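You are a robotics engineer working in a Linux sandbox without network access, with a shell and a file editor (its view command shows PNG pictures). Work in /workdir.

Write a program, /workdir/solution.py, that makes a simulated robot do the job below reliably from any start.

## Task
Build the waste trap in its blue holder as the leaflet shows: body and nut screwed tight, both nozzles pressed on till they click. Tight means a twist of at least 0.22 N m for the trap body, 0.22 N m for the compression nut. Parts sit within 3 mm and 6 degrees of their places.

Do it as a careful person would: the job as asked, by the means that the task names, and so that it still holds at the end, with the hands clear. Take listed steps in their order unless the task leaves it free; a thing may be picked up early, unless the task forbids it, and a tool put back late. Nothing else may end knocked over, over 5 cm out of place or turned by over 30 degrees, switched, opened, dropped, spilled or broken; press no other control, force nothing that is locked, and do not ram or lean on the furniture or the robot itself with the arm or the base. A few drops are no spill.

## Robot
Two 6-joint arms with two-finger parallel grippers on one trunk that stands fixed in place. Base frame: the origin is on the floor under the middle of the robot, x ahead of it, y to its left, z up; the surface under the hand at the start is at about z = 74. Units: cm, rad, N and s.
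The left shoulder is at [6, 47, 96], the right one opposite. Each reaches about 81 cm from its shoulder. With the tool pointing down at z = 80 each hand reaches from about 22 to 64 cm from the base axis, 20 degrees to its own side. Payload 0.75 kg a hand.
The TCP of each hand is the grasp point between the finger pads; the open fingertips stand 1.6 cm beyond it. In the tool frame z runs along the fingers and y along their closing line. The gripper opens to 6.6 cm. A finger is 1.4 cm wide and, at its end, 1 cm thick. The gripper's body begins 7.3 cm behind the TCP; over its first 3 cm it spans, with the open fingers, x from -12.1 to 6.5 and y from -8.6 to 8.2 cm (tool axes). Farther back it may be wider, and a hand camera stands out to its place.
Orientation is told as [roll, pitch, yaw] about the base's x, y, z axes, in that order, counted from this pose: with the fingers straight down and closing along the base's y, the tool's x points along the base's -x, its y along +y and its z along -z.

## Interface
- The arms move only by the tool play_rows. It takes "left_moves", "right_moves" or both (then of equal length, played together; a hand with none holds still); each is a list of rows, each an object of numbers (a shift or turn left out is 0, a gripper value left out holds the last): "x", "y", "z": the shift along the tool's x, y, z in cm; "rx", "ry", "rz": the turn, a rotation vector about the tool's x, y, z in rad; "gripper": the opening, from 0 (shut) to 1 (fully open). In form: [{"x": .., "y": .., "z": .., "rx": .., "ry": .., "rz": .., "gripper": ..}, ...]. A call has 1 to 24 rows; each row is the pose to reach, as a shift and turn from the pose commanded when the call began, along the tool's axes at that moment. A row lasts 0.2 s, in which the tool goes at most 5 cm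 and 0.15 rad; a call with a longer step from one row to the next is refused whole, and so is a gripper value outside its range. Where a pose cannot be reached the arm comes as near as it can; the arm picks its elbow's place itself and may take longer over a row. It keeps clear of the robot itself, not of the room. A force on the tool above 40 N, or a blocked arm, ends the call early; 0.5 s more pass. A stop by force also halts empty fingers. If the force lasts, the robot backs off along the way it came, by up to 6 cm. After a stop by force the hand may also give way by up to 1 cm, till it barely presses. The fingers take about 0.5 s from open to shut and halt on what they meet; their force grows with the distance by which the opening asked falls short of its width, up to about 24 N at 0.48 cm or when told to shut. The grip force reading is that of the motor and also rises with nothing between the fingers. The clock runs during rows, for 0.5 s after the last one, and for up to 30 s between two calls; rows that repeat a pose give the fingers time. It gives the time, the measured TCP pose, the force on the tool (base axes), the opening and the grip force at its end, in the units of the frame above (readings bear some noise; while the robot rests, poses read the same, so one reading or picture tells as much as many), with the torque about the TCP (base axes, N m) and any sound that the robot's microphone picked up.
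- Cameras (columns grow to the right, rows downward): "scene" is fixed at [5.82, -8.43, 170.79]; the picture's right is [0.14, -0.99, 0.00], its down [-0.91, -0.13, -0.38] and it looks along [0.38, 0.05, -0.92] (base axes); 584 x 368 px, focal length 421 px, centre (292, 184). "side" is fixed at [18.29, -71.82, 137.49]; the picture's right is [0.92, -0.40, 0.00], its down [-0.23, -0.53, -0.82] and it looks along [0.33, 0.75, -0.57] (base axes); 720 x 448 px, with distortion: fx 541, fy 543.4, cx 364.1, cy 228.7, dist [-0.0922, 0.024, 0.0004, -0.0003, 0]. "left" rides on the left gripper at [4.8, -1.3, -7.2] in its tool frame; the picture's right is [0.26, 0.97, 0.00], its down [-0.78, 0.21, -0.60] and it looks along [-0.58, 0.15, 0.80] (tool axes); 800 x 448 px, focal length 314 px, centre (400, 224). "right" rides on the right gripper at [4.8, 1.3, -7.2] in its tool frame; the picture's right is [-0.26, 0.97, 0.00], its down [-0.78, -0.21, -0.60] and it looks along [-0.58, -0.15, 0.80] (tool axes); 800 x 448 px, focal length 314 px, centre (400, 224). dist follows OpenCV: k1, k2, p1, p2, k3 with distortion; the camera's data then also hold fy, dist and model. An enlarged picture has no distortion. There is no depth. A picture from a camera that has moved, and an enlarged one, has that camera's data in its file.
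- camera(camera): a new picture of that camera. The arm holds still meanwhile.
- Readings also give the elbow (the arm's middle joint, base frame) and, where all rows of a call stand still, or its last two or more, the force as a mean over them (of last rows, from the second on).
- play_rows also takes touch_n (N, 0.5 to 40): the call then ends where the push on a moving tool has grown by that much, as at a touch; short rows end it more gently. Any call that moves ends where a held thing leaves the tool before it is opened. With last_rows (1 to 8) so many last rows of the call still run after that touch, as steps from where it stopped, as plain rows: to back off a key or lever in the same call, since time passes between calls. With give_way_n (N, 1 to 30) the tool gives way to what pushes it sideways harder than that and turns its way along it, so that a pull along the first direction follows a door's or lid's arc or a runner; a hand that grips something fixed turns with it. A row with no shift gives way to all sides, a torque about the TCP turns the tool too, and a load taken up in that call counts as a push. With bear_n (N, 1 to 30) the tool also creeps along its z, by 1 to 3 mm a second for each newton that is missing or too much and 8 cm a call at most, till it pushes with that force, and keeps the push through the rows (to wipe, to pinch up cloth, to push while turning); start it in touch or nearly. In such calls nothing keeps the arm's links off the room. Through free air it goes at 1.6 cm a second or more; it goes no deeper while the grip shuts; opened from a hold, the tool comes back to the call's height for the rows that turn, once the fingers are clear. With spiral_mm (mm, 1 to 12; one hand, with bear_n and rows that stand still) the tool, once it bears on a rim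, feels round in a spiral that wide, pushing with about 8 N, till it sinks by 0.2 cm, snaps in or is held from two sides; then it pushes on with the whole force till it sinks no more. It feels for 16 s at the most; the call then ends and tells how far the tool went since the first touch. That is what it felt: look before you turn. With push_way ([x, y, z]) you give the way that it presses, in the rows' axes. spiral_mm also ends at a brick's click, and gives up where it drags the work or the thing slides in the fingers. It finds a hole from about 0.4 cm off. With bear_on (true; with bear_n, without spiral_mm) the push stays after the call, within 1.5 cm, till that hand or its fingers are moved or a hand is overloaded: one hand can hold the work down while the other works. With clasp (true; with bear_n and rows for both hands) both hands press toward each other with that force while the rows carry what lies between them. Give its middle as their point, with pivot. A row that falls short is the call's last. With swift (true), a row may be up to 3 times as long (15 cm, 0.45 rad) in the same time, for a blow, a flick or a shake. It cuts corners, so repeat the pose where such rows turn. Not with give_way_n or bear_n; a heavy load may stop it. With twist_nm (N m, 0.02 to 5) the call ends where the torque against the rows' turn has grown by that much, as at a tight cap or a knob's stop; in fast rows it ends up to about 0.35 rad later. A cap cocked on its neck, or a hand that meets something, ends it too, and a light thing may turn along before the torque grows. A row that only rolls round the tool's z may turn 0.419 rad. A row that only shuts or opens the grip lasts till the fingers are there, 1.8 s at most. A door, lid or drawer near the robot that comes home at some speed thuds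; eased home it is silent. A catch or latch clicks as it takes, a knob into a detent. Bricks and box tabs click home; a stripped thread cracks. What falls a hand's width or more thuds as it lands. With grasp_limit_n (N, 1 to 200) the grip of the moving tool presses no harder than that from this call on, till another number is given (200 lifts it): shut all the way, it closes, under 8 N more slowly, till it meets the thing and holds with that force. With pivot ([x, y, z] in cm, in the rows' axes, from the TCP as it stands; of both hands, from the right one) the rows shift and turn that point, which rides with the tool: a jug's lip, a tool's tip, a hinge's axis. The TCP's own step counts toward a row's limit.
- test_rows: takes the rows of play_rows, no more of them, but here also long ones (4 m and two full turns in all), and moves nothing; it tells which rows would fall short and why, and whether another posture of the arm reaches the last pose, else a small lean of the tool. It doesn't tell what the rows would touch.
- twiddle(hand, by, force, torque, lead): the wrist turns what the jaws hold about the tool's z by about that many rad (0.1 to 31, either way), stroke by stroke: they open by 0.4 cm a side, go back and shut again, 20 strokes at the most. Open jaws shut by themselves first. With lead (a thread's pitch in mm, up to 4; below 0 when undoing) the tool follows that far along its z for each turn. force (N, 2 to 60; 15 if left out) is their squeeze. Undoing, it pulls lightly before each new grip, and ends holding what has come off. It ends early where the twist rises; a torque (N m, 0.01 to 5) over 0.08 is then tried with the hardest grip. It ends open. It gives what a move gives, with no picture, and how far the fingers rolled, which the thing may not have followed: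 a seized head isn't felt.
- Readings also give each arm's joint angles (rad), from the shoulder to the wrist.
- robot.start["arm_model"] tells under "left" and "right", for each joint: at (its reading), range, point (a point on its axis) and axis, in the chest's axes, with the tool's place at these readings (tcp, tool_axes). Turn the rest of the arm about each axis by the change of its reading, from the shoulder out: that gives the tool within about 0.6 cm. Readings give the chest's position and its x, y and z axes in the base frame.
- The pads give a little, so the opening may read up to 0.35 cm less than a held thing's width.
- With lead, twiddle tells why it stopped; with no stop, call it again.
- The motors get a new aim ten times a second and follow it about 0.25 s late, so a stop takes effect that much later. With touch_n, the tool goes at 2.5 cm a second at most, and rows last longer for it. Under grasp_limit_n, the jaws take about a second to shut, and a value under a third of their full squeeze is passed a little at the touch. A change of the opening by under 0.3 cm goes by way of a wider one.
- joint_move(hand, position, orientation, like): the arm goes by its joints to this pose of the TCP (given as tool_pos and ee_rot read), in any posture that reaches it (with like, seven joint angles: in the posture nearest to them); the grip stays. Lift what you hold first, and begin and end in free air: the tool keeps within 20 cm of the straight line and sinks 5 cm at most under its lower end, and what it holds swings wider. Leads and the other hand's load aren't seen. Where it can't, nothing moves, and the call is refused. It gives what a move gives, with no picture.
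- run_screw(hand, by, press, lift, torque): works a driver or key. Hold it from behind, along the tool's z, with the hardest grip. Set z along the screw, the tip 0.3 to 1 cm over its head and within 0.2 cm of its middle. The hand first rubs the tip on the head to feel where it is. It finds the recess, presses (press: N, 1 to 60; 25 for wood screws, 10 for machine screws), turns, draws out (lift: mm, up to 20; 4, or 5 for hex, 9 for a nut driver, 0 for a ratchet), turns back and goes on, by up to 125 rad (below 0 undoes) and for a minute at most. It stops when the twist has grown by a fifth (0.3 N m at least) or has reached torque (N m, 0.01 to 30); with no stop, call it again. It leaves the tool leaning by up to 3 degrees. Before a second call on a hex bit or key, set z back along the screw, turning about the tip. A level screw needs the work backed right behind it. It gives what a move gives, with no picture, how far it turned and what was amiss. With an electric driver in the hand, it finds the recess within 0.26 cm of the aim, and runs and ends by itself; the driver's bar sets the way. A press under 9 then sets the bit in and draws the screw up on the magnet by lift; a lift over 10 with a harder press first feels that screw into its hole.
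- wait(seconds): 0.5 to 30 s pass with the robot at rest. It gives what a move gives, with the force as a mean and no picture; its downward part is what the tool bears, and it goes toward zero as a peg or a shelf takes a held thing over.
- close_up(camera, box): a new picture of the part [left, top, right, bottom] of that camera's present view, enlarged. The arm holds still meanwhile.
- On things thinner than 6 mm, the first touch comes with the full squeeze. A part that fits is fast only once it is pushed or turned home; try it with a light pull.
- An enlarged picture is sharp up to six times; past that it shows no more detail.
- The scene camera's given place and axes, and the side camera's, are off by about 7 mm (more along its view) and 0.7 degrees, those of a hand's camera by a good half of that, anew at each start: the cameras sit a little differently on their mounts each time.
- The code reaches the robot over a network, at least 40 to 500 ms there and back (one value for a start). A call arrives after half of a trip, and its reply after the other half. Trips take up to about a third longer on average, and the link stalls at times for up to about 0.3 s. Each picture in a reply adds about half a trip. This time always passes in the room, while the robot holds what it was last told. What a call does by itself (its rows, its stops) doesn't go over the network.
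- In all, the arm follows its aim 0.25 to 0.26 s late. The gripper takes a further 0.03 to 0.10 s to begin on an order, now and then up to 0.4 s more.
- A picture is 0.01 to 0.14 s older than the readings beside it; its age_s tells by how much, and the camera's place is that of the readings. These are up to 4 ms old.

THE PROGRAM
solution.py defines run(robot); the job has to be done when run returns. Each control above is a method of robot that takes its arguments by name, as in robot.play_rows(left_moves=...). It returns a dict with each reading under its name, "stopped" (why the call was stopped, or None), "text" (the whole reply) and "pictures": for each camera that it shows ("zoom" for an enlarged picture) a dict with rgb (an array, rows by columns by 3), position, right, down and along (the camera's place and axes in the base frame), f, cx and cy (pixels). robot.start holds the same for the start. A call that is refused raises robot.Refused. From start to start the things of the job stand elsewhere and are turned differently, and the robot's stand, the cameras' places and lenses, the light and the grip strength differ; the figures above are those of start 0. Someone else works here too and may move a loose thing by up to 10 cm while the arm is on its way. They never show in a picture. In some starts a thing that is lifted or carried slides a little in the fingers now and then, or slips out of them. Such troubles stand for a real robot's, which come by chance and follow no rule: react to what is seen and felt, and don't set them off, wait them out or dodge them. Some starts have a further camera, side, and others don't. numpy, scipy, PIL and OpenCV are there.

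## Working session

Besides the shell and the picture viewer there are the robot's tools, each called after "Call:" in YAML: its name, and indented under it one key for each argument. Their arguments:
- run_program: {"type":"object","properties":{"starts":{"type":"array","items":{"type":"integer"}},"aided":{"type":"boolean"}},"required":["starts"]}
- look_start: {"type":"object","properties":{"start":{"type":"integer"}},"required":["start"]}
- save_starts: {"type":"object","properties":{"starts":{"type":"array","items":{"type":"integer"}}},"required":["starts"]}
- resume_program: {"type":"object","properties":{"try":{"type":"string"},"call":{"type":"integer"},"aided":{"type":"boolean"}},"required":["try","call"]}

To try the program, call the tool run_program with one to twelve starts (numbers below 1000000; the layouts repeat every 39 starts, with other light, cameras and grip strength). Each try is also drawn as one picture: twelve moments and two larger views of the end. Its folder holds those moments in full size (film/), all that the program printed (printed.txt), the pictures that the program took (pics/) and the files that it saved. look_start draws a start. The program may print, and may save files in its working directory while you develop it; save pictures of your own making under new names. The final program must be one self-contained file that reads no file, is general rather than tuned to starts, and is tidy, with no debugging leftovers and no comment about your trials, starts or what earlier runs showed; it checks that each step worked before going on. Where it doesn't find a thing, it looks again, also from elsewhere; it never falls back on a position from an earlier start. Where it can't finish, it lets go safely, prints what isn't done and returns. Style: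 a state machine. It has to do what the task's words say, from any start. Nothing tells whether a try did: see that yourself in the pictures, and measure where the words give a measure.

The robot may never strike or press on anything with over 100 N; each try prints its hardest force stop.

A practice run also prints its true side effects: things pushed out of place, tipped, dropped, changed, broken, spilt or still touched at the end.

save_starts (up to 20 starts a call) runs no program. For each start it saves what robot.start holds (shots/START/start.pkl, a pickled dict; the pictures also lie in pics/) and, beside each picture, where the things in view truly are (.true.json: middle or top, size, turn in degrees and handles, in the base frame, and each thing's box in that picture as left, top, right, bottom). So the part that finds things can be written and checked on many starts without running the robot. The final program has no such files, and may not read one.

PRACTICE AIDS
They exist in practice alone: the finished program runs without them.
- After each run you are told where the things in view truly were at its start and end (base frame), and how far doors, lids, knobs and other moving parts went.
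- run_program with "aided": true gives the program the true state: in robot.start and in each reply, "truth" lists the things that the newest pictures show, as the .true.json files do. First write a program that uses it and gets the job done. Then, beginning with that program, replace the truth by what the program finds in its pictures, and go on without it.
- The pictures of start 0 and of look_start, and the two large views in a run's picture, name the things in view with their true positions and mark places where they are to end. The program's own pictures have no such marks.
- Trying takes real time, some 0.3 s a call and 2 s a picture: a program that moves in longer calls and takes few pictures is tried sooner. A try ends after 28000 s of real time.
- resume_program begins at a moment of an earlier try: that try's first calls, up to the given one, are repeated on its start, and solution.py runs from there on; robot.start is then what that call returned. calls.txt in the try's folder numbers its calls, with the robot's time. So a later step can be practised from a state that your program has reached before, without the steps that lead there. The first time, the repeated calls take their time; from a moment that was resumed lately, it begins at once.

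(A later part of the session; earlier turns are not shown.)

Call:
run_program:
  starts: [357,358,360]
  aided: true

```text
start 357: the program ran to its end; ended at 476 s after 218 calls; force stops 0; side effects: none; picture: runs/046_start357/film.png
truly, at the start (base frame, cm): trap bottom middle [33.0, -7.6, 76.8], turned -95.0 degrees; crumb catcher middle [55.5, 31.4, 76.5], turned 87.0 degrees; large seal middle [59.2, 23.3, 75.8], turned -93.0 degrees; cone washer middle [63.3, 15.8, 75.0], turned -104.0 degrees; inlet pipe middle [60.6, -1.9, 80.5], turned -146.0 degrees; check valve middle [39.1, -6.1, 75.4], turned -152.0 degrees; check valve middle [56.5, -16.3, 75.4], turned -9.0 degrees; inlet washer middle [45.7, 18.4, 74.6], turned -102.0 degrees; trap body middle [35.9, 19.8, 77.9], turned 22.0 degrees; compression nut middle [47.8, -9.2, 75.1], turned -149.0 degrees; hose nozzle middle [40.5, -17.1, 76.2], turned -161.0 degrees; hose nozzle middle [31.5, 7.3, 76.2], turned 176.0 degrees; white jet middle [33.7, 39.4, 74.6], turned -90.0 degrees; hub nut middle [40.0, 40.0, 74.9], turned -90.0 degrees; parts board middle [58.5, 8.3, 75.5], turned -93.0 degrees; white jet middle [33.7, 44.1, 74.6], turned -90.0 degrees
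truly, at the end (base frame, cm): trap bottom middle [41.5, 6.0, 78.0], turned -90.0 degrees; crumb catcher middle [41.6, 6.1, 79.8], turned 59.0 degrees; large seal middle [41.6, 6.0, 79.5], turned -91.0 degrees; cone washer middle [41.5, 6.0, 87.6], turned -155.0 degrees; inlet pipe middle [60.5, -1.9, 80.5], turned -146.0 degrees; check valve middle [39.1, -6.1, 75.4], turned -152.0 degrees; check valve middle [56.5, -16.3, 75.4], turned -9.0 degrees; inlet washer middle [48.4, 22.0, 74.6], turned -103.0 degrees; trap body middle [41.6, 4.5, 83.6], turned -87.0 degrees; compression nut middle [47.8, -9.2, 75.1], turned -149.0 degrees; hose nozzle middle [40.5, -17.1, 76.2], turned -161.0 degrees; hose nozzle middle [31.5, 7.3, 76.2], turned 176.0 degrees; white jet middle [33.7, 44.1, 74.6], turned -90.0 degrees; orange jet middle [33.7, 48.8, 74.8], turned -90.0 degrees; white jet middle [33.7, 39.4, 74.6], turned -90.0 degrees; orange jet middle [33.7, 53.5, 74.8], turned -90.0 degrees
Not done: nut, pipe, valve, valve, nozzle, nozzle, washer

start 358: the program ran to its end; ended at 530 s after 226 calls; force stops 0; side effects: none; picture: runs/046_start358/film.png
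truly, at the start (base frame, cm): trap bottom middle [42.5, 33.9, 76.8], turned -157.0 degrees; crumb catcher middle [50.8, 35.2, 76.5], turned -143.0 degrees; large seal middle [63.7, 32.2, 75.8], turned -86.0 degrees; cone washer middle [61.9, 16.9, 75.2], turned 36.0 degrees; inlet pipe middle [58.2, -6.3, 79.7], turned -176.0 degrees; check valve middle [36.0, -15.1, 75.4], turned -123.0 degrees; check valve middle [41.5, -15.4, 75.4], turned -3.0 degrees; inlet washer middle [54.4, 1.2, 74.6], turned -172.0 degrees; trap body middle [53.8, 22.4, 77.9], turned -99.0 degrees; compression nut middle [41.3, -3.0, 75.1], turned 15.0 degrees; hose nozzle middle [52.7, -13.9, 76.2], turned 159.0 degrees; hose nozzle middle [35.4, 17.9, 76.2], turned -129.0 degrees; hub nut middle [45.0, 45.0, 74.9], turned -90.0 degrees; white jet middle [38.7, 44.4, 74.6], turned -90.0 degrees; bearing washer middle [53.0, 45.8, 75.7], turned -90.0 degrees; white jet middle [38.7, 49.1, 74.6], turned -90.0 degrees
truly, at the end (base frame, cm): trap bottom middle [46.5, 11.0, 78.0], turned 150.0 degrees; crumb catcher middle [46.6, 11.1, 79.8], turned -167.0 degrees; large seal middle [46.5, 11.0, 79.5], turned -115.0 degrees; cone washer middle [46.4, 11.0, 87.6], turned 21.0 degrees; inlet pipe middle [58.2, -6.3, 79.7], turned -176.0 degrees; check valve middle [36.0, -15.1, 75.4], turned -123.0 degrees; check valve middle [41.5, -15.4, 75.4], turned -3.0 degrees; inlet washer middle [45.7, 34.7, 74.6], turned -98.0 degrees; trap body middle [46.5, 9.5, 83.6], turned -88.0 degrees; compression nut middle [41.3, -3.0, 75.1], turned 15.0 degrees; hose nozzle middle [52.7, -13.9, 76.2], turned 159.0 degrees; hose nozzle middle [35.4, 17.9, 76.2], turned -129.0 degrees; white jet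 middle [38.7, 44.4, 74.6], turned -90.0 degrees; white jet middle [38.7, 49.1, 74.6], turned -90.0 degrees; orange jet middle [38.7, 53.8, 74.8], turned -90.0 degrees; drip dish middle [43.5, -50.5, 75.8], turned -90.0 degrees
Setback: the cone doesn't go in
Not done: nut, pipe, valve, valve, nozzle, nozzle, washer

start 360: the program ran to its end; ended at 536 s after 236 calls; force stops 0; side effects: none; picture: runs/046_start360/film.png
truly, at the start (base frame, cm): trap bottom middle [36.2, 21.3, 76.8], turned -161.0 degrees; crumb catcher middle [49.0, 34.2, 76.5], turned 162.0 degrees; large seal middle [56.7, 21.6, 75.8], turned -87.0 degrees; cone washer middle [42.5, -6.3, 74.4], turned 16.0 degrees; inlet pipe middle [55.1, -11.0, 80.5], turned -161.0 degrees; check valve middle [33.3, -11.9, 75.4], turned 131.0 degrees; check valve middle [38.5, -13.4, 75.4], turned -99.0 degrees; inlet washer middle [52.9, 4.2, 75.0], turned -33.0 degrees; trap body middle [45.8, 23.9, 77.9], turned -72.0 degrees; compression nut middle [32.3, 9.3, 75.1], turned 178.0 degrees; hose nozzle middle [65.4, 15.2, 76.2], turned -171.0 degrees; hose nozzle middle [33.9, -3.8, 76.2], turned 112.0 degrees; cloth rail middle [39.9, -32.7, 74.7], turned -90.0 degrees; white jet middle [33.7, 39.4, 74.6], turned -90.0 degrees; hub nut middle [40.0, 40.0, 74.9], turned -90.0 degrees; bearing washer middle [48.0, 40.8, 75.7], turned -90.0 degrees
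truly, at the end (base frame, cm): trap bottom middle [41.5, 6.0, 78.0], turned -150.0 degrees; crumb catcher middle [41.5, 6.0, 79.8], turned 133.0 degrees; large seal middle [41.5, 6.0, 79.5], turned -177.0 degrees; cone washer middle [41.5, 6.0, 87.6], turned 79.0 degrees; inlet pipe middle [55.1, -11.0, 80.5], turned -161.0 degrees; check valve middle [33.3, -11.9, 75.4], turned 131.0 degrees; check valve middle [38.5, -13.4, 75.4], turned -99.0 degrees; inlet washer middle [52.9, 4.2, 75.0], turned -33.0 degrees; trap body middle [41.6, 4.4, 83.6], turned -88.0 degrees; compression nut middle [36.7, 29.9, 75.1], turned -177.0 degrees; hose nozzle middle [65.4, 15.2, 76.2], turned -171.0 degrees; hose nozzle middle [33.9, -3.8, 76.2], turned 112.0 degrees; white jet middle [33.7, 44.1, 74.6], turned -90.0 degrees; orange jet middle [33.7, 48.8, 74.8], turned -90.0 degrees; white jet middle [33.7, 39.4, 74.6], turned -90.0 degrees; orange jet middle [33.7, 53.5, 74.8], turned -90.0 degrees
Not done: nut, pipe, valve, valve, nozzle, nozzle, washer
```

```bash
cd /workdir; python3 - <<'E'
import cv2,numpy as np,glob
a=[]
for n in (259,261,273,276,278,287,291,302,317,321,331,346,350,362,377):
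    f=glob.glob(f'runs/045_start357/pics/{n}_*.png')[0]; i=cv2.imread(f)
    r=(i[...,2].astype(int)>1.8*i[...,1])&(i[...,2]>70); ys,xs=np.nonzero(r); cx,cy=(int(np.median(xs)),int(np.median(ys))) if len(xs) else (400,200)
    x0,y0=np.clip(cx-130,0,800-260),np.clip(cy-100,0,448-200); c=cv2.resize(i[y0:y0+200,x0:x0+260],None,fx=1.3,fy=1.3,interpolation=cv2.INTER_CUBIC)
    cv2.putText(c,f.split('/')[-1],(5,20),0,.6,(0,255,255),2); a.append(c)
cv2.imwrite('/tmp/m.png',np.vstack([np.hstack(a[i:i+5]) for i in range(0,15,5)]))
E
for s in 357 358; do awk '/^choose.*cone/{p=1} p' runs/046_start$s/log.txt | grep -v '\. look' | cut -c1-200 | tail -45; done
```

```text
choose [189] t=411 cone
  plan left score -0.96 pitch 29 detour False from [63.94 16.11 75.21] lean 0 cone to [41.99  6.02 87.28] lean 0 cpu 0.2
fetch [189] t=411 cone
  ? pin cone 0.26 -> 0.59 moved [-0.32  0.02 -0.28] lean 2->19
choose [192] t=423 cone
  plan left score -1.36 pitch 40 detour False from [63.6  16.14 74.98] lean 19 cone to [41.99  6.02 87.28] lean 0 cpu 0.4
fetch [192] t=423 cone
  . pin cone 0.65
  . pin cone 0.62
  . grip 4.15 of 4.29 [0.08 0.05 1.2 ]
  . pin cone 0.58
hover [200] t=439 cone
  . pin cone 0.38
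  . pin cone 0.40
  . after [ 0.01 -0.07  8.63] lean 0.4 yaw -44 F [ 3. -3. -2.] op 4.15
insert [207] t=454 cone
  . touch [ 0.05 -0.14  8.05] lean 0.2 yaw -44 F [-9.  6.  2.] op 4.15
  . touch [0.23 0.02 7.96] lean 0.6 yaw -45 F [-4.  4.  5.] op 4.15
  . touch [ 0.2  -0.07  7.81] lean 0.7 yaw -45 F [-1. -0.  8.] op 4.15
  . touch [ 0.15 -0.04  7.81] lean 1.0 yaw -45 F [-1. -1. 10.] op 4.15
  . touch [0.11 0.1  7.61] lean 1.5 yaw -45 F [ 3. -4.  9.] op 4.15
release [212] t=465 cone
  . opened 5.06 of 5.09 grip 0.1 F [ 2. -2.  5.] dt 1.8
check [216] t=470 cone
  . pin cone 0.56
  seated True cone [0.04 0.01 7.47] lean 0.6 yaw -42 (seat 7.42)
  . truth bottom [-0.5 -0. ] 75.2 t0 y-90; catcher [-0.4  0.1] 77.3 t0 y59; seal [-0.4 -0. ] 79.2 t0 y-91; cone [-0.5 -0. ] 87.1 t0 y-155; body [-0.4 -1.5] 79.7 t0 y-87;
finish [217] t=470 nut
>> Not done: nut, pipe, valve, valve, nozzle, nozzle, washer
choose [186] t=441 cone
  plan left score -1.37 pitch 20 detour False from [62.01 17.07 75.22] lean 0 cone to [46.53 11.17 87.27] lean 0 cpu 0.4
fetch [186] t=441 cone
  . pin cone 0.66
  . pin cone 0.61
  . grip 4.2 of 4.29 [ 0.   -0.11  0.97]
  . pin cone 0.63
hover [197] t=469 cone
  . pin cone 0.63
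  . pin cone 0.64
  . after [ 0.01 -0.01  8.91] lean 0.3 yaw -15 F [ 4. -5.  0.] op 4.2
insert [203] t=484 cone
  . touch [0.13 0.01 8.38] lean 0.2 yaw -15 F [-5.  4.  2.] op 4.2
  . touch [-0.08  0.01  7.87] lean 0.2 yaw -15 F [-0. -0.  3.] op 4.2
  . touch [0.07 0.18 7.89] lean 0.6 yaw -15 F [ 1. -2. 11.] op 4.2
  . touch [0.06 0.16 7.8 ] lean 0.9 yaw -14 F [-3.  2. 11.] op 4.21
stuck [207] t=492 cone
  . pin cone 0.62
>> Setback: the cone doesn't go in
  . after [-0.26 -0.18  9.21] lean 1.8 yaw -14 F [ 1. -2. -5.] op 4.19
hover [209] t=497 cone
  . pin cone 0.63
  . pin cone 0.63
  . after [ 0.04 -0.    8.91] lean 0.3 yaw -15 F [ 6. -6. -1.] op 4.19
insert [215] t=508 cone
  . touch [-0.12  0.02  8.4 ] lean 0.2 yaw -15 F [ 1. -1.  3.] op 4.19
  . touch [ 0.07 -0.09  7.98] lean 0.5 yaw -15 F [ 0. -1.  4.] op 4.19
  . touch [0.06 0.11 7.92] lean 0.6 yaw -15 F [-6.  6.  5.] op 4.19
  . touch [0.09 0.24 7.9 ] lean 1.2 yaw -15 F [-0.  1. 11.] op 4.19
stuck [219] t=515 cone
  . pin cone 0.63
  . after [ 0.01 -0.04  7.84] lean 1.4 yaw -15 F [-0.  1. 11.] op 4.19
release [220] t=515 cone
  . opened 5.1 of 5.09 grip 0.0 F [ 5. -5.  4.] dt 3.8
check [224] t=523 cone
  . pin cone 0.67
  seated True cone [-0.02 -0.07  7.45] lean 1.1 yaw -15 (seat 7.42)
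  . truth bottom [-0.  -0.2] 75.2 t0 y150; catcher [ 0.1 -0.1] 77.3 t0 y-167; seal [-0.  -0.2] 79.2 t0 y-115; cone [-0.1 -0.2] 87.1 t0 y21; body [-0.  -1.7] 79.7 t0 y-88;
finish [225] t=523 nut
>> Not done: nut, pipe, valve, valve, nozzle, nozzle, washer
```

View /tmp/m.png

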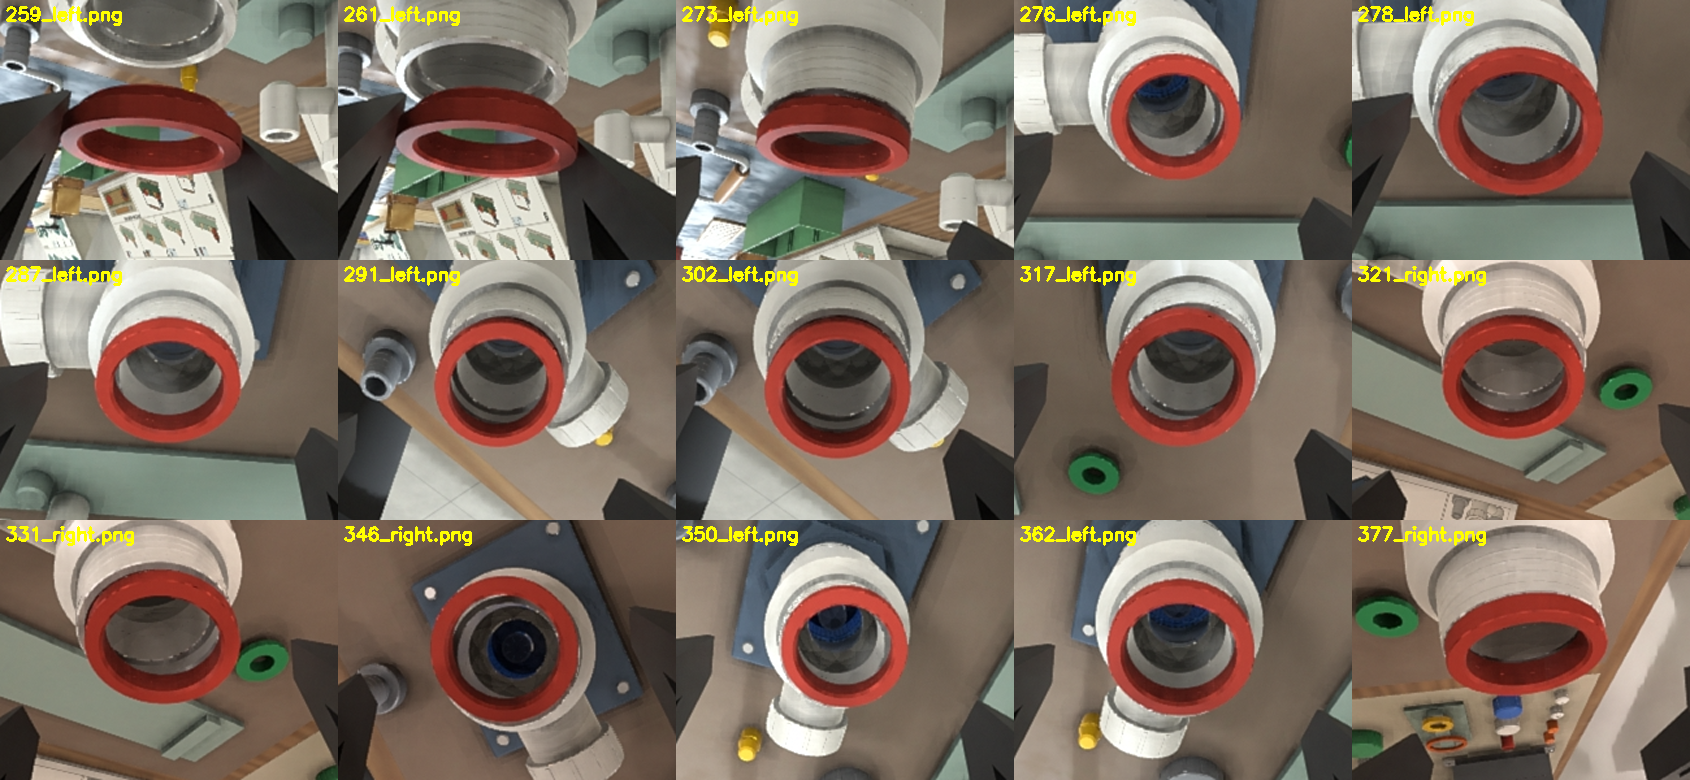

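```bash
cd /workdir/dev; cat mk.sh; bash mk.sh final; cmp ../solution.py bak/j/solution.py && echo same; wc -l ../solution.py p*.py; grep -n "STOP" devhook.py | head
```

```text
#!/bin/bash
# mk.sh final | mk.sh [checkpoint]
cd /workdir/dev; cat p[0-9a-z]_*.py > lib.py
if [ "$1" = final ]; then cp lib.py ../solution.py; else cat lib.py devhook.py > ../solution.py; [ -n "$1" ] && echo "RESUME='$1'" >> ../solution.py; fi
python3 -c "import ast;ast.parse(open('/workdir/solution.py').read())"
same
  2200 ../solution.py
   105 p0_head.py
   158 p1_solid.py
   289 p2_fit.py
    38 p3_steps.py
    81 p4_shapes.py
   232 p5_find.py
    55 p6_linkage.py
   204 p7_arm.py
   164 p8_room.py
   288 p9_plan.py
    80 pa_wrench.py
   506 pb_job.py
    32 plantest.py
     7 pv.py
  4439 total
96:DROP=[]; STOP="cone"; ARMED=[False]; DICE=[None]
113:    r=old(self); return self.finish if STOP and not any(s.name==STOP for s in self.steps) else r
```

```bash
cd /workdir/dev; cat pb_job.py
```

```text
# ---------------------------------------------------------------- the job

SEEN, PATIENCE, SQUARINGS = 0.2, 10, 5


class Job:
    """The state machine. Each state does its piece of work, checks it, and returns the next state."""

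    def __init__(self, robot):
        self.robot = robot
        self.arms = [Arm(robot, side) for side in ("left", "right")]
        self.room = Room(robot, self.arms)
        self.steps, self.setbacks, self.detours, self.squared = list(STEPS), 0, 0, 0
        self.fastened, self.turned = False, 0.0
        self.way, self.part, self.arm = Transfer(0.0), None, None

    def run(self, state):
        while state is not None:
            try:
                state = state()
            except (Trouble, self.robot.Refused) as trouble:
                self.setback(trouble)
                state = self.recover if self.setbacks < PATIENCE + 4 else self.report

    def setback(self, reason):
        """Counts a setback, and shuns the way that has led to it."""
        print(f"Setback: {reason}")
        self.setbacks += 1
        if self.way.arm:
            self.way.arm.shunned += self.way.ends

    # -------- where things are

    @property
    def step(self):
        return self.steps[0]

    @property
    def base(self):
        return self.room.named(self.step.base)[0]

    def place(self, height, yaw):
        """The pose of the present step's part with its foot at that height on its base."""
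        return self.base.T @ pose((self.step.aside, 0, height), rot_z(yaw - heading(self.base.T)))

    def seating(self, part):
        """A part's pose, counted from the base's foot on the axis of the present step's seat."""
        return pose((-self.step.aside, 0, 0)) @ inverse(self.base.T) @ part.T

    def height(self):
        return self.seating(self.part)[2, 3]

    def entered(self, part):
        """Whether a part is at least in the mouth of the present step's seat."""
        T = self.seating(part)
        return (part.name == self.step.name and np.linalg.norm(T[:2, 3]) < 0.8 and lean(T) < 0.35
                and self.step.seat - 0.6 < T[2, 3] < self.step.entry + 0.15)

    def needs_screwing(self):
        return self.step.fastening == "thread" and not self.fastened

    def home(self):
        """Whether the part sits as deep and as straight as pushing it can bring it."""
        if self.step.fastening == "click":
            return self.fastened
        deep = self.step.rest if self.needs_screwing() else self.step.seat
        return self.entered(self.part) and self.height() < deep + 0.25 and lean(self.seating(self.part)) < 0.1

    def skew(self, step, part):
        """By how much a part is turned from the nearest of a step's yaws."""
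        return min(wrap(heading(part.T) - heading(self.room.holder.T) - np.array(step.yaws)), key=abs)

    def aim(self, height):
        """The tool pose that holds the part over its seat, with its foot at that height on its base."""
        return self.place(height, heading(self.way.goal)) @ inverse(self.part.local)

    def nearest_arm(self, point):
        return min(self.arms, key=lambda arm: np.linalg.norm(point - arm.linkage.shoulder))

    # -------- planning

    def planner(self, thing, others=None):
        return Planner(self.arms, self.room.holder, thing, self.room.obstacles(thing) if others is None else others)

    def put_aside(self, thing, *shunned):
        return best_of(self.planner(thing).stagings(self.nearest_arm(self.base.middle).linkage.shoulder, *shunned))

    def make_room(self):
        """The transfer that takes a part away which the body's outlet would hit, or the grown trap box in."""
        room, levels = self.room, {"holder": 0.0}
        swept = [Thing("body", self.place(self.step.seat, yaw)) for yaw in TURNS]
        grown = room.obstacles(*room.spare())
        for step in STEPS:
            for thing in room.loose(step.name) if step.name != "body" else ():
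                if (distance := np.linalg.norm(thing.middle - self.base.middle)) < 20:
                    may_lean = thing.name in RINGS and not thing.sure and distance < 14
                    later = self.planner(thing, grown).picks[0][0] - may_lean if gap(thing, swept) > 0.8 else -np.inf
                    if later < -1.0 and (way := self.put_aside(thing)).score > later + 0.4:
                        return way
            levels[step.name] = levels[step.base] + step.seat
            seated = pose(R=rot_z(ACROSS)) @ pose((step.aside, 0, levels[step.name]))
            grown.append(Thing(step.name, room.holder.T @ seated))
        return None

    def unblock(self, thing, goals, shoulder):
        """The transfer that takes a part away which is in the way of the hand at a thing."""
        room = self.room
        free = self.planner(thing, room.obstacles(*room.spare())).plan(goals, shoulder)
        blockers = [other for other in room.spare() if free.arm and other is not thing and
                    pick_ease(free.arm, thing, free.hold, [other]) < pick_ease(free.arm, thing, free.hold, []) - 1]
        way = best_of(self.put_aside(other, thing.middle, carry(free.ends[0], -12 * UP)) for other in blockers)
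        way.score = min(way.score, free.score) - DETOUR
        return way

    def plan(self):
        """Finds the next transfer: the part to its seat, or first it or another one to a free spot.

        If there is none, the part is marked for a closer look."""
        step, things, turn = self.step, self.room.loose(self.step.name), heading(self.room.holder.T)
        goals = [(0.0, self.place(step.rest, turn + yaw)) for yaw in step.yaws]
        shoulder, may_detour = self.nearest_arm(goals[0][1][:3, 3]).linkage.shoulder, self.detours < 6
        if entered := [thing for thing in things if self.entered(thing)]:
            skew = self.skew(step, entered[0]) if step.name in ("bottom", "pipe") else 0.0
            way = self.planner(entered[0]).direct([(0.0, self.place(step.rest, heading(entered[0].T) - skew))])
        elif not (way := step.name == "body" and may_detour and self.make_room()):
            planners = [self.planner(thing) for thing in things]
            way = best_of(planner.direct(goals) for planner in planners)
            if way.score < AWKWARD and may_detour:
                way = best_of(planner.plan(goals, shoulder) for planner in planners)
            if way.score < AWKWARD - DETOUR and may_detour:
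                way = best_of([way] + [self.unblock(thing, goals, shoulder) for thing in things])
        self.way = way
        if not np.isfinite(way.score):
            self.room.tumbled.add(step.name)
            for thing in things:
                thing.sure = False
            raise Trouble(f"there is no way to grip the {step.name}")
        self.part, self.arm = way.thing, way.arm

    # -------- pieces of work that several states share

    def travel(self, arm, T=None):
        """Takes a hand to a pose, or home, clear of everything. The other hand goes home first."""
        for mover in sorted(self.arms, key=lambda other: other is arm):
            q = mover.joints(T) if mover is arm and T is not None else mover.home
            if q is None or not mover.linkage.allows(q):
                raise Trouble("a place is out of reach")
            if np.abs(q - mover.q).max() > (0.1 if q is mover.home else 0.0):
                stops = route(mover, q, self.room.obstacles(mover.held))
                if stops is None:
                    raise Trouble("there is no clear way")
                mover.sweep(*stops)

    def sight(self, *doubt):
        """Looks at the resting part, and tells whether it is as known. If not, notes what the picture shows."""
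        part, room = self.part, self.room
        if part.sure and self.entered(part):
            part.doubt(0.15, 0.15, 0.03, 0.05)
            self.regard(False)
            return True
        part.doubt(*doubt)
        view = room.look(self.arm, part)
        merit = room.pin(view, part)
        if merit < 0.35 or not part.sure and not self.entered(part):
            around = part.middle[:2] + np.array([[-1], [1]]) * (2 if merit > SEEN else 13)
            others = [thing for thing in room.in_sight() if thing is not part]
            score, found = find(view, part.name, *around, room.without(part), part.name in room.tumbled)
            if score > FOUND and agreement(view, found, others + [found]) > merit + 0.08:
                room.things[room.things.index(part)], found.sure = found, True
                return False
        if merit < SEEN:
            room.things.remove(part)
            self.arm.shunned += self.way.ends[:1]
        part.surface(view.camera.T[:3, 3])
        part.sure = True
        return merit >= SEEN

    def face(self, thing):
        """Takes a hand to where its camera sees a part from near and aslant. Tells whether there is such a place."""
        arm = self.nearest_arm(thing.middle)
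        self.part, self.arm = thing, arm
        for pitch, turn in itertools.product((0.55, 0.2), np.roll((0, 0.5, -0.5, 1.0, -1.0), -int(self.setbacks / 3))):
            R = hand_axes(arm.linkage.bearing(thing.middle) + turn, pitch)
            T = pose(thing.middle - 10 * R[:, 2], R)
            if ease(arm, shifted(T, -2 * UP), OPEN, self.room.obstacles(), 4 * UP) > -0.8:
                self.travel(arm, T)
                return True
        return False

    def study(self, bottom):
        """Finds how the hexagon under the trap bottom is turned."""
        bottom.doubt(0.5, 0.05, 0.02, 0.01)
        view = self.room.look(self.arm, bottom)
        bottom.local = bottom.local @ pose(R=rot_z(hexagon_turn(view, bottom, self.room.in_sight())))

    def regard(self, with_seat):
        """Looks at the part, and maybe at what it is built on. Gives the part's agreement with the picture.

        The job is given up if the pipe is gone from under the part."""
        room, bottom = self.room, self.room.named("bottom")[:1]
        stack = [thing for thing in bottom + [self.base] if with_seat and thing.built]
        for thing in stack:
            thing.doubt(*((0.1, 0.01, 0.006) if thing in bottom else (0.03, 0.01, 0.004)), 0.05)
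        view = room.look(self.arm, self.part, *stack)
        if stack and self.base.name == "pipe" and room.pin(view, self.base) < 0.13:
            self.setbacks = PATIENCE
            raise Trouble("the pipe has left the trap")
        return room.pin(view, self.part)

    def feel(self, with_seat=False):
        """Looks how the part sits in the fingers. On its way to the seat it must show clearly."""
        self.part.loosen(self.arm.tool.T @ pose(PINCH), [0.15, 0.05, 0.15, 0.01, 0.04, 0.04])
        if self.regard(with_seat) < 0.15 and not self.way.detour:
            raise Trouble(f"the {self.part.name} doesn't show between the fingers")

    def grip(self, width):
        """Shuts the fingers on the part, which centres and squares it between the pads."""
        arm, part = self.arm, self.part
        arm.stay(0.0)
        if abs(arm.opening + 0.1 - width) > 0.35:
            part.sure = False
            raise Trouble(f"the fingers haven't got the {part.name} as they should")
        part.hang(arm.tool)
        arm.held, arm.held_width = part, width
        axis = part.local[:3, 2]
        middle = carry(part.local, UP * carry(inverse(part.local), PINCH))
        square = swing(axis, axis * [1, 0, 1])
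        part.local = pose(middle * [1, 0, 1] - square @ middle, square) @ part.local

    def let_go(self, parent=None):
        """Takes the push off and opens the fingers a little."""
        arm = self.arm
        arm.play([arm.q], touching=True)
        self.part.hang(parent)
        arm.held = None
        arm.stay(self.way.hold.loose)

    def over_tips(self, T):
        """How far the part's top stands above the fingertips at the tool pose T."""
        return carry(self.part.T, self.part.solid.corners)[:, 2].max() - carry(T, 1.6 * UP)[2]

    def withdraw(self):
        """Takes the fingers off the part. The robot halts a move once as the part leaves them."""
        arm = self.arm
        clear = shifted(arm.tool.T, (self.over_tips(arm.tool.T) + 2.5) * away(arm.tool.T))
        try:
            arm.move(clear, 0.7)
        except Trouble:
            arm.move(clear, 0.7)
        arm.stay(OPEN)

    def lift(self):
        """Raises the held part a little, and right out of its seat."""
        rise = self.step.entry + 2.0 - self.height() if self.entered(self.part) else 2.0
        self.arm.move(shifted(self.arm.tool.T, rise * UP), 0.6)

    # -------- the states

    def survey(self):
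        """Finds the things with the scene camera, and ties both hands to them."""
        room = self.room
        for arm in self.arms:
            arm.sweep(arm.home)
        room.holder, room.things = None, []
        view = room.overview()
        room.revise(view)
        for arm in self.arms:
            side = np.sign(arm.linkage.shoulder[1])
            aside = side * (24 - 4 * (self.setbacks % 3)) - room.holder.T[1, 3] / 2
            arm.sweep(arm.joints(self.lookout(arm, aside)))
        room.calibrate(view)
        return self.choose

    def lookout(self, arm, aside):
        point = self.room.holder.T[:3, 3] + (-12, aside, 28)
        return pose(point, hand_axes(arm.linkage.bearing(point), 0.33))

    def search(self):
        """Looks over the bench anew; for a part that is still missing, also with the hands' cameras."""
        room = self.room
        self.travel(self.arms[0])
        room.revise(room.overview())
        for aside in (20, 4, -4, -20):
            if not room.loose(self.step.name):
                arm = self.arms[aside < 0]
                self.travel(arm, self.lookout(arm, aside))
                room.search(room.look(arm), self.step.name)
        if not room.loose(self.step.name):
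            raise Trouble(f"the {self.step.name} is nowhere to be seen")
        return self.choose

    def choose(self):
        """Decides what to take next, and how. A pipe that can't be squared is left as it is."""
        if not self.steps or self.setbacks >= PATIENCE:
            return self.finish
        if not (things := self.room.loose(self.step.name)):
            return self.search
        if self.step is PIPE and self.squared and self.setbacks > 3 and self.entered(things[0]):
            self.part, self.squared = things[0], SQUARINGS
            return self.advance
        for thing in things:
            unknown = thing.name in self.room.tumbled and not thing.sure and not self.entered(thing)
            if unknown and self.face(thing) and not self.sight(0.8, 0.1, 0.05, 0.1):
                return self.rethink
            if thing.name == "bottom" and lean(thing.T) < 0.3 and self.face(thing):
                self.study(thing)
        self.plan()
        return self.fetch

    def fetch(self):
        """Comes down on the part, looking twice on the way, and lifts it."""
        arm, part, hold = self.arm, self.part, self.way.hold
        others, back = self.room.obstacles(part), away(part.T @ hold.T)
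        planned, turn = pick_ease(arm, part, hold, others), 0.02 if part.name == "bottom" else 0.1
        if ease(arm, shifted(part.T @ hold.T, 5 * back), OPEN, others, 0 * UP) < -1.0:
            arm.stay(hold.wide)
        self.travel(arm, shifted(part.T @ hold.T, 5 * back))
        if not self.sight(0.5, 0.05, 0.05, turn) or pick_ease(arm, part, hold, others) < planned - 0.7:
            return self.rethink
        arm.move(shifted(part.T @ hold.T, (self.over_tips(part.T @ hold.T) + 1) * back), 1.0, opening=hold.wide)
        if not self.sight(0.2, 0.03, 0.03, turn / 2):
            return self.rethink
        if self.step is not PIPE and self.entered(part) and self.home():
            self.withdraw()
            return self.advance
        arm.move(part.T @ hold.T, 0.5)
        arm.settle(part.T @ hold.T, PINCH, 0.12, 0.12, 4)
        if np.linalg.norm(arm.miss(part.T @ hold.T, PINCH)) > 0.5:
            raise Trouble(f"the fingers don't get round the {part.name}")
        self.grip(hold.width)
        if self.entered(part):
            arm.move(self.aim(self.height()), 0.3, touching=True)
            return self.insert
        arm.move(shifted(arm.tool.T, 2.8 * UP), 0.7)
        self.feel()
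        return self.set_down if self.way.detour else self.hover

    def rethink(self):
        """Plans anew, since the part isn't quite as it was thought to be."""
        self.setbacks += 0.5
        return self.choose

    def set_down(self):
        """Puts the part on a free spot of the table."""
        arm, part = self.arm, self.part
        self.detours += 1
        self.travel(arm, shifted(self.way.goal, 3 * UP) @ inverse(part.local))
        self.feel()
        arm.move(shifted(self.way.goal, 0.6 * UP) @ inverse(part.local), 0.7)
        for depth in (0.15, 0.3, 0.45, 0.6):
            arm.move(shifted(self.way.goal, -depth * UP) @ inverse(part.local), 0.25, touching=True)
            if part.T[2, 3] < self.way.goal[2, 3] + 0.08:
                break
        self.let_go()
        self.withdraw()
        part.local, part.sure = settled(part.name, part.T), lean(part.T) < 0.15
        self.sight(0.3, 0.05, 0.03, 0.1)
        return self.choose

    def hover(self):
        """Brings the part over its seat, and measures both in one picture."""
        arm, entry, self.turned = self.arm, self.step.entry, 0.0
        self.travel(arm, self.aim(entry + 2.0))
        self.feel(True)
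        arm.move(self.aim(entry + 1.1), 0.6)
        self.feel(True)
        arm.settle(self.aim(entry + 1.0), self.part.local[:3, 3], 0.08, 0.4, 3)
        return self.insert

    def insert(self):
        """Works the part down to its rest stroke by stroke, with a growing wobble where it sticks."""
        arm, step, stalls = self.arm, self.step, 0
        arm.clicked, arm.trim = False, np.zeros(6)
        while (height := self.height()) > step.rest + 0.12 and not (step.fastening == "click" and arm.clicked):
            if stalls == (2 if height < min(step.rest + 0.35, step.caught) else 5):
                return self.stuck
            if height < step.caught:
                depth = min(step.stride, height - step.rest + 0.35) + 0.25 * stalls
            else:
                depth = 0.5 + 0.1 * stalls
            arm.stroke(self.aim(height - depth), stalls)
            stalls = stalls + 1 if self.height() > height - 0.1 else 0
        return self.press if step.fastening == "click" else self.release

    def stuck(self):
        """Looks at a part that goes no deeper. From a rim it is lifted, and now and then gripped anew."""
        self.feel(True)
        on_rim = self.height() > self.step.entry - 0.2 and np.linalg.norm(self.seating(self.part)[:2, 3]) > 0.2
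        if self.height() < self.step.caught and not on_rim:
            return self.press if self.step.fastening == "click" else self.release
        self.lift()
        self.setback(f"the {self.part.name} doesn't go in")
        return self.hover if self.setbacks % 3 < 2 and self.setbacks < PATIENCE else self.recover

    def press(self):
        """Presses harder and harder till the part clicks."""
        for depth in np.arange(0.7, 3.0, 0.3):
            if not self.arm.clicked:
                self.arm.stroke(self.aim(self.height() - depth))
        return self.release

    def release(self):
        """Lets go of the part on its seat."""
        self.let_go(self.base)
        self.withdraw()
        self.fastened = self.fastened or self.step.fastening == "click" and self.arm.clicked
        return self.check

    def check(self):
        """Looks whether the part sits as it should. If not, it is taken in hand again."""
        step, part = self.step, self.part
        height = step.seat if self.fastened else np.clip(part.local[2, 3], step.seat, step.entry)
        part.local = pose((step.aside, 0, height), rot_z(heading(part.local)))
        part.doubt(0.1, 0.3, 0.02, 0.1)
        if self.regard(True) < SEEN and not self.fastened:
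            self.room.things.remove(part)
            self.room.tumbled.add(part.name)
            raise Trouble(f"the {part.name} isn't at its place")
        if not self.home():
            self.fastened = False
            self.setback(f"the {part.name} isn't home yet")
            return self.choose
        return self.advance

    def advance(self):
        """Goes on from a part that is in. A pipe that the work has turned is squared before the next step."""
        self.part.hang(self.base)
        if self.needs_screwing():
            return self.screw
        self.part.built = True
        self.steps.pop(0)
        self.setbacks, self.detours, self.fastened = 0, 0, False
        for arm in self.arms:
            arm.shunned.clear()
        for pipe in self.room.named("pipe"):
            askew = abs(self.skew(PIPE, pipe)) > (0.12 if self.steps[1:] else 0.035)
            if askew and pipe.built and self.squared < SQUARINGS:
                pipe.built, self.squared = False, self.squared + 1
                self.steps.insert(0, PIPE)
        return self.choose

    def screw(self):
        """Turns the part down its thread stroke by stroke, slowly near the end, till it is tight.

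        A part that resists before the thread's end is eased back and tried anew."""
        step, part = self.step, self.part
        arm = self.arm = self.nearest_arm(part.middle)
        wrench = Wrench(arm, part)
        self.travel(arm, wrench.place(0.0, CLEAR))
        for _ in range(int(2 * THREAD_ANGLE / wrench.stroke)):
            part.doubt(0.05, 0.15, 0.01, 0.2)
            self.room.look(arm, part)
            left = (self.height() - step.seat) / THREAD_PITCH * 2 * np.pi
            arm.settle(wrench.place(0.0, 0.15), (0, 0, 0), 0.1, 0.2, 4)
            self.grip(GRIPS[part.name][0])
            tight = wrench.pull(max(min(left, THREAD_ANGLE - self.turned) - 1.5, left - 4))
            if tight and self.turned + wrench.done < THREAD_ANGLE - 0.6 and self.setbacks < 3:
                wrench.wind(-wrench.done, 0.05, 1.0)
                raise Trouble(f"the {part.name} binds on its thread")
            self.fastened, self.turned = tight, self.turned + wrench.done
            if tight:
                return self.release
            self.let_go(self.base)
            arm.stay(OPEN)
            part.local = pose(UP * part.local[2, 3], rot_z(heading(part.local)))
            wrench.swing_back()
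        raise Trouble(f"the {part.name} doesn't get tight")

    def recover(self):
        """Frees the hand after a setback."""
        arm, room = self.arm, self.room
        if arm is None:
            return self.survey if self.setbacks < PATIENCE else self.report
        if arm.held and arm.opening < 0.5 * arm.held_width:
            arm.held.hang(None)
            arm.held.sure = False
            if not self.entered(arm.held):
                room.things.remove(arm.held)
                room.tumbled.add(arm.held.name)
            arm.held = None
        if arm.held and self.entered(arm.held) and self.height() < self.step.caught:
            return self.release
        if arm.held:
            self.lift()
            part, hold = arm.held, self.way.hold
            back = Transfer(HOPELESS, part, arm, hold, self.way.ends[0] @ inverse(hold.T), True)
            planner = Planner(self.arms, room.holder, part, room.obstacles(part), [(0.0, arm, hold)])
            self.way = best_of(planner.stagings(arm.linkage.shoulder) + [back])
            return self.set_down
        arm.stay(min(arm.opening + 1.5, OPEN))
        arm.move(shifted(arm.tool.T, 4 * away(arm.tool.T)), 0.8)
        arm.stay(OPEN)
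        return self.search if self.steps and self.setbacks < PATIENCE else self.finish

    def finish(self):
        self.travel(self.arms[0])
        return self.report

    def report(self):
        print("Not done: " + ", ".join(step.name for step in self.steps) if self.steps else "The trap is built.")


def run(robot):
    job = Job(robot)
    job.run(job.survey)
```

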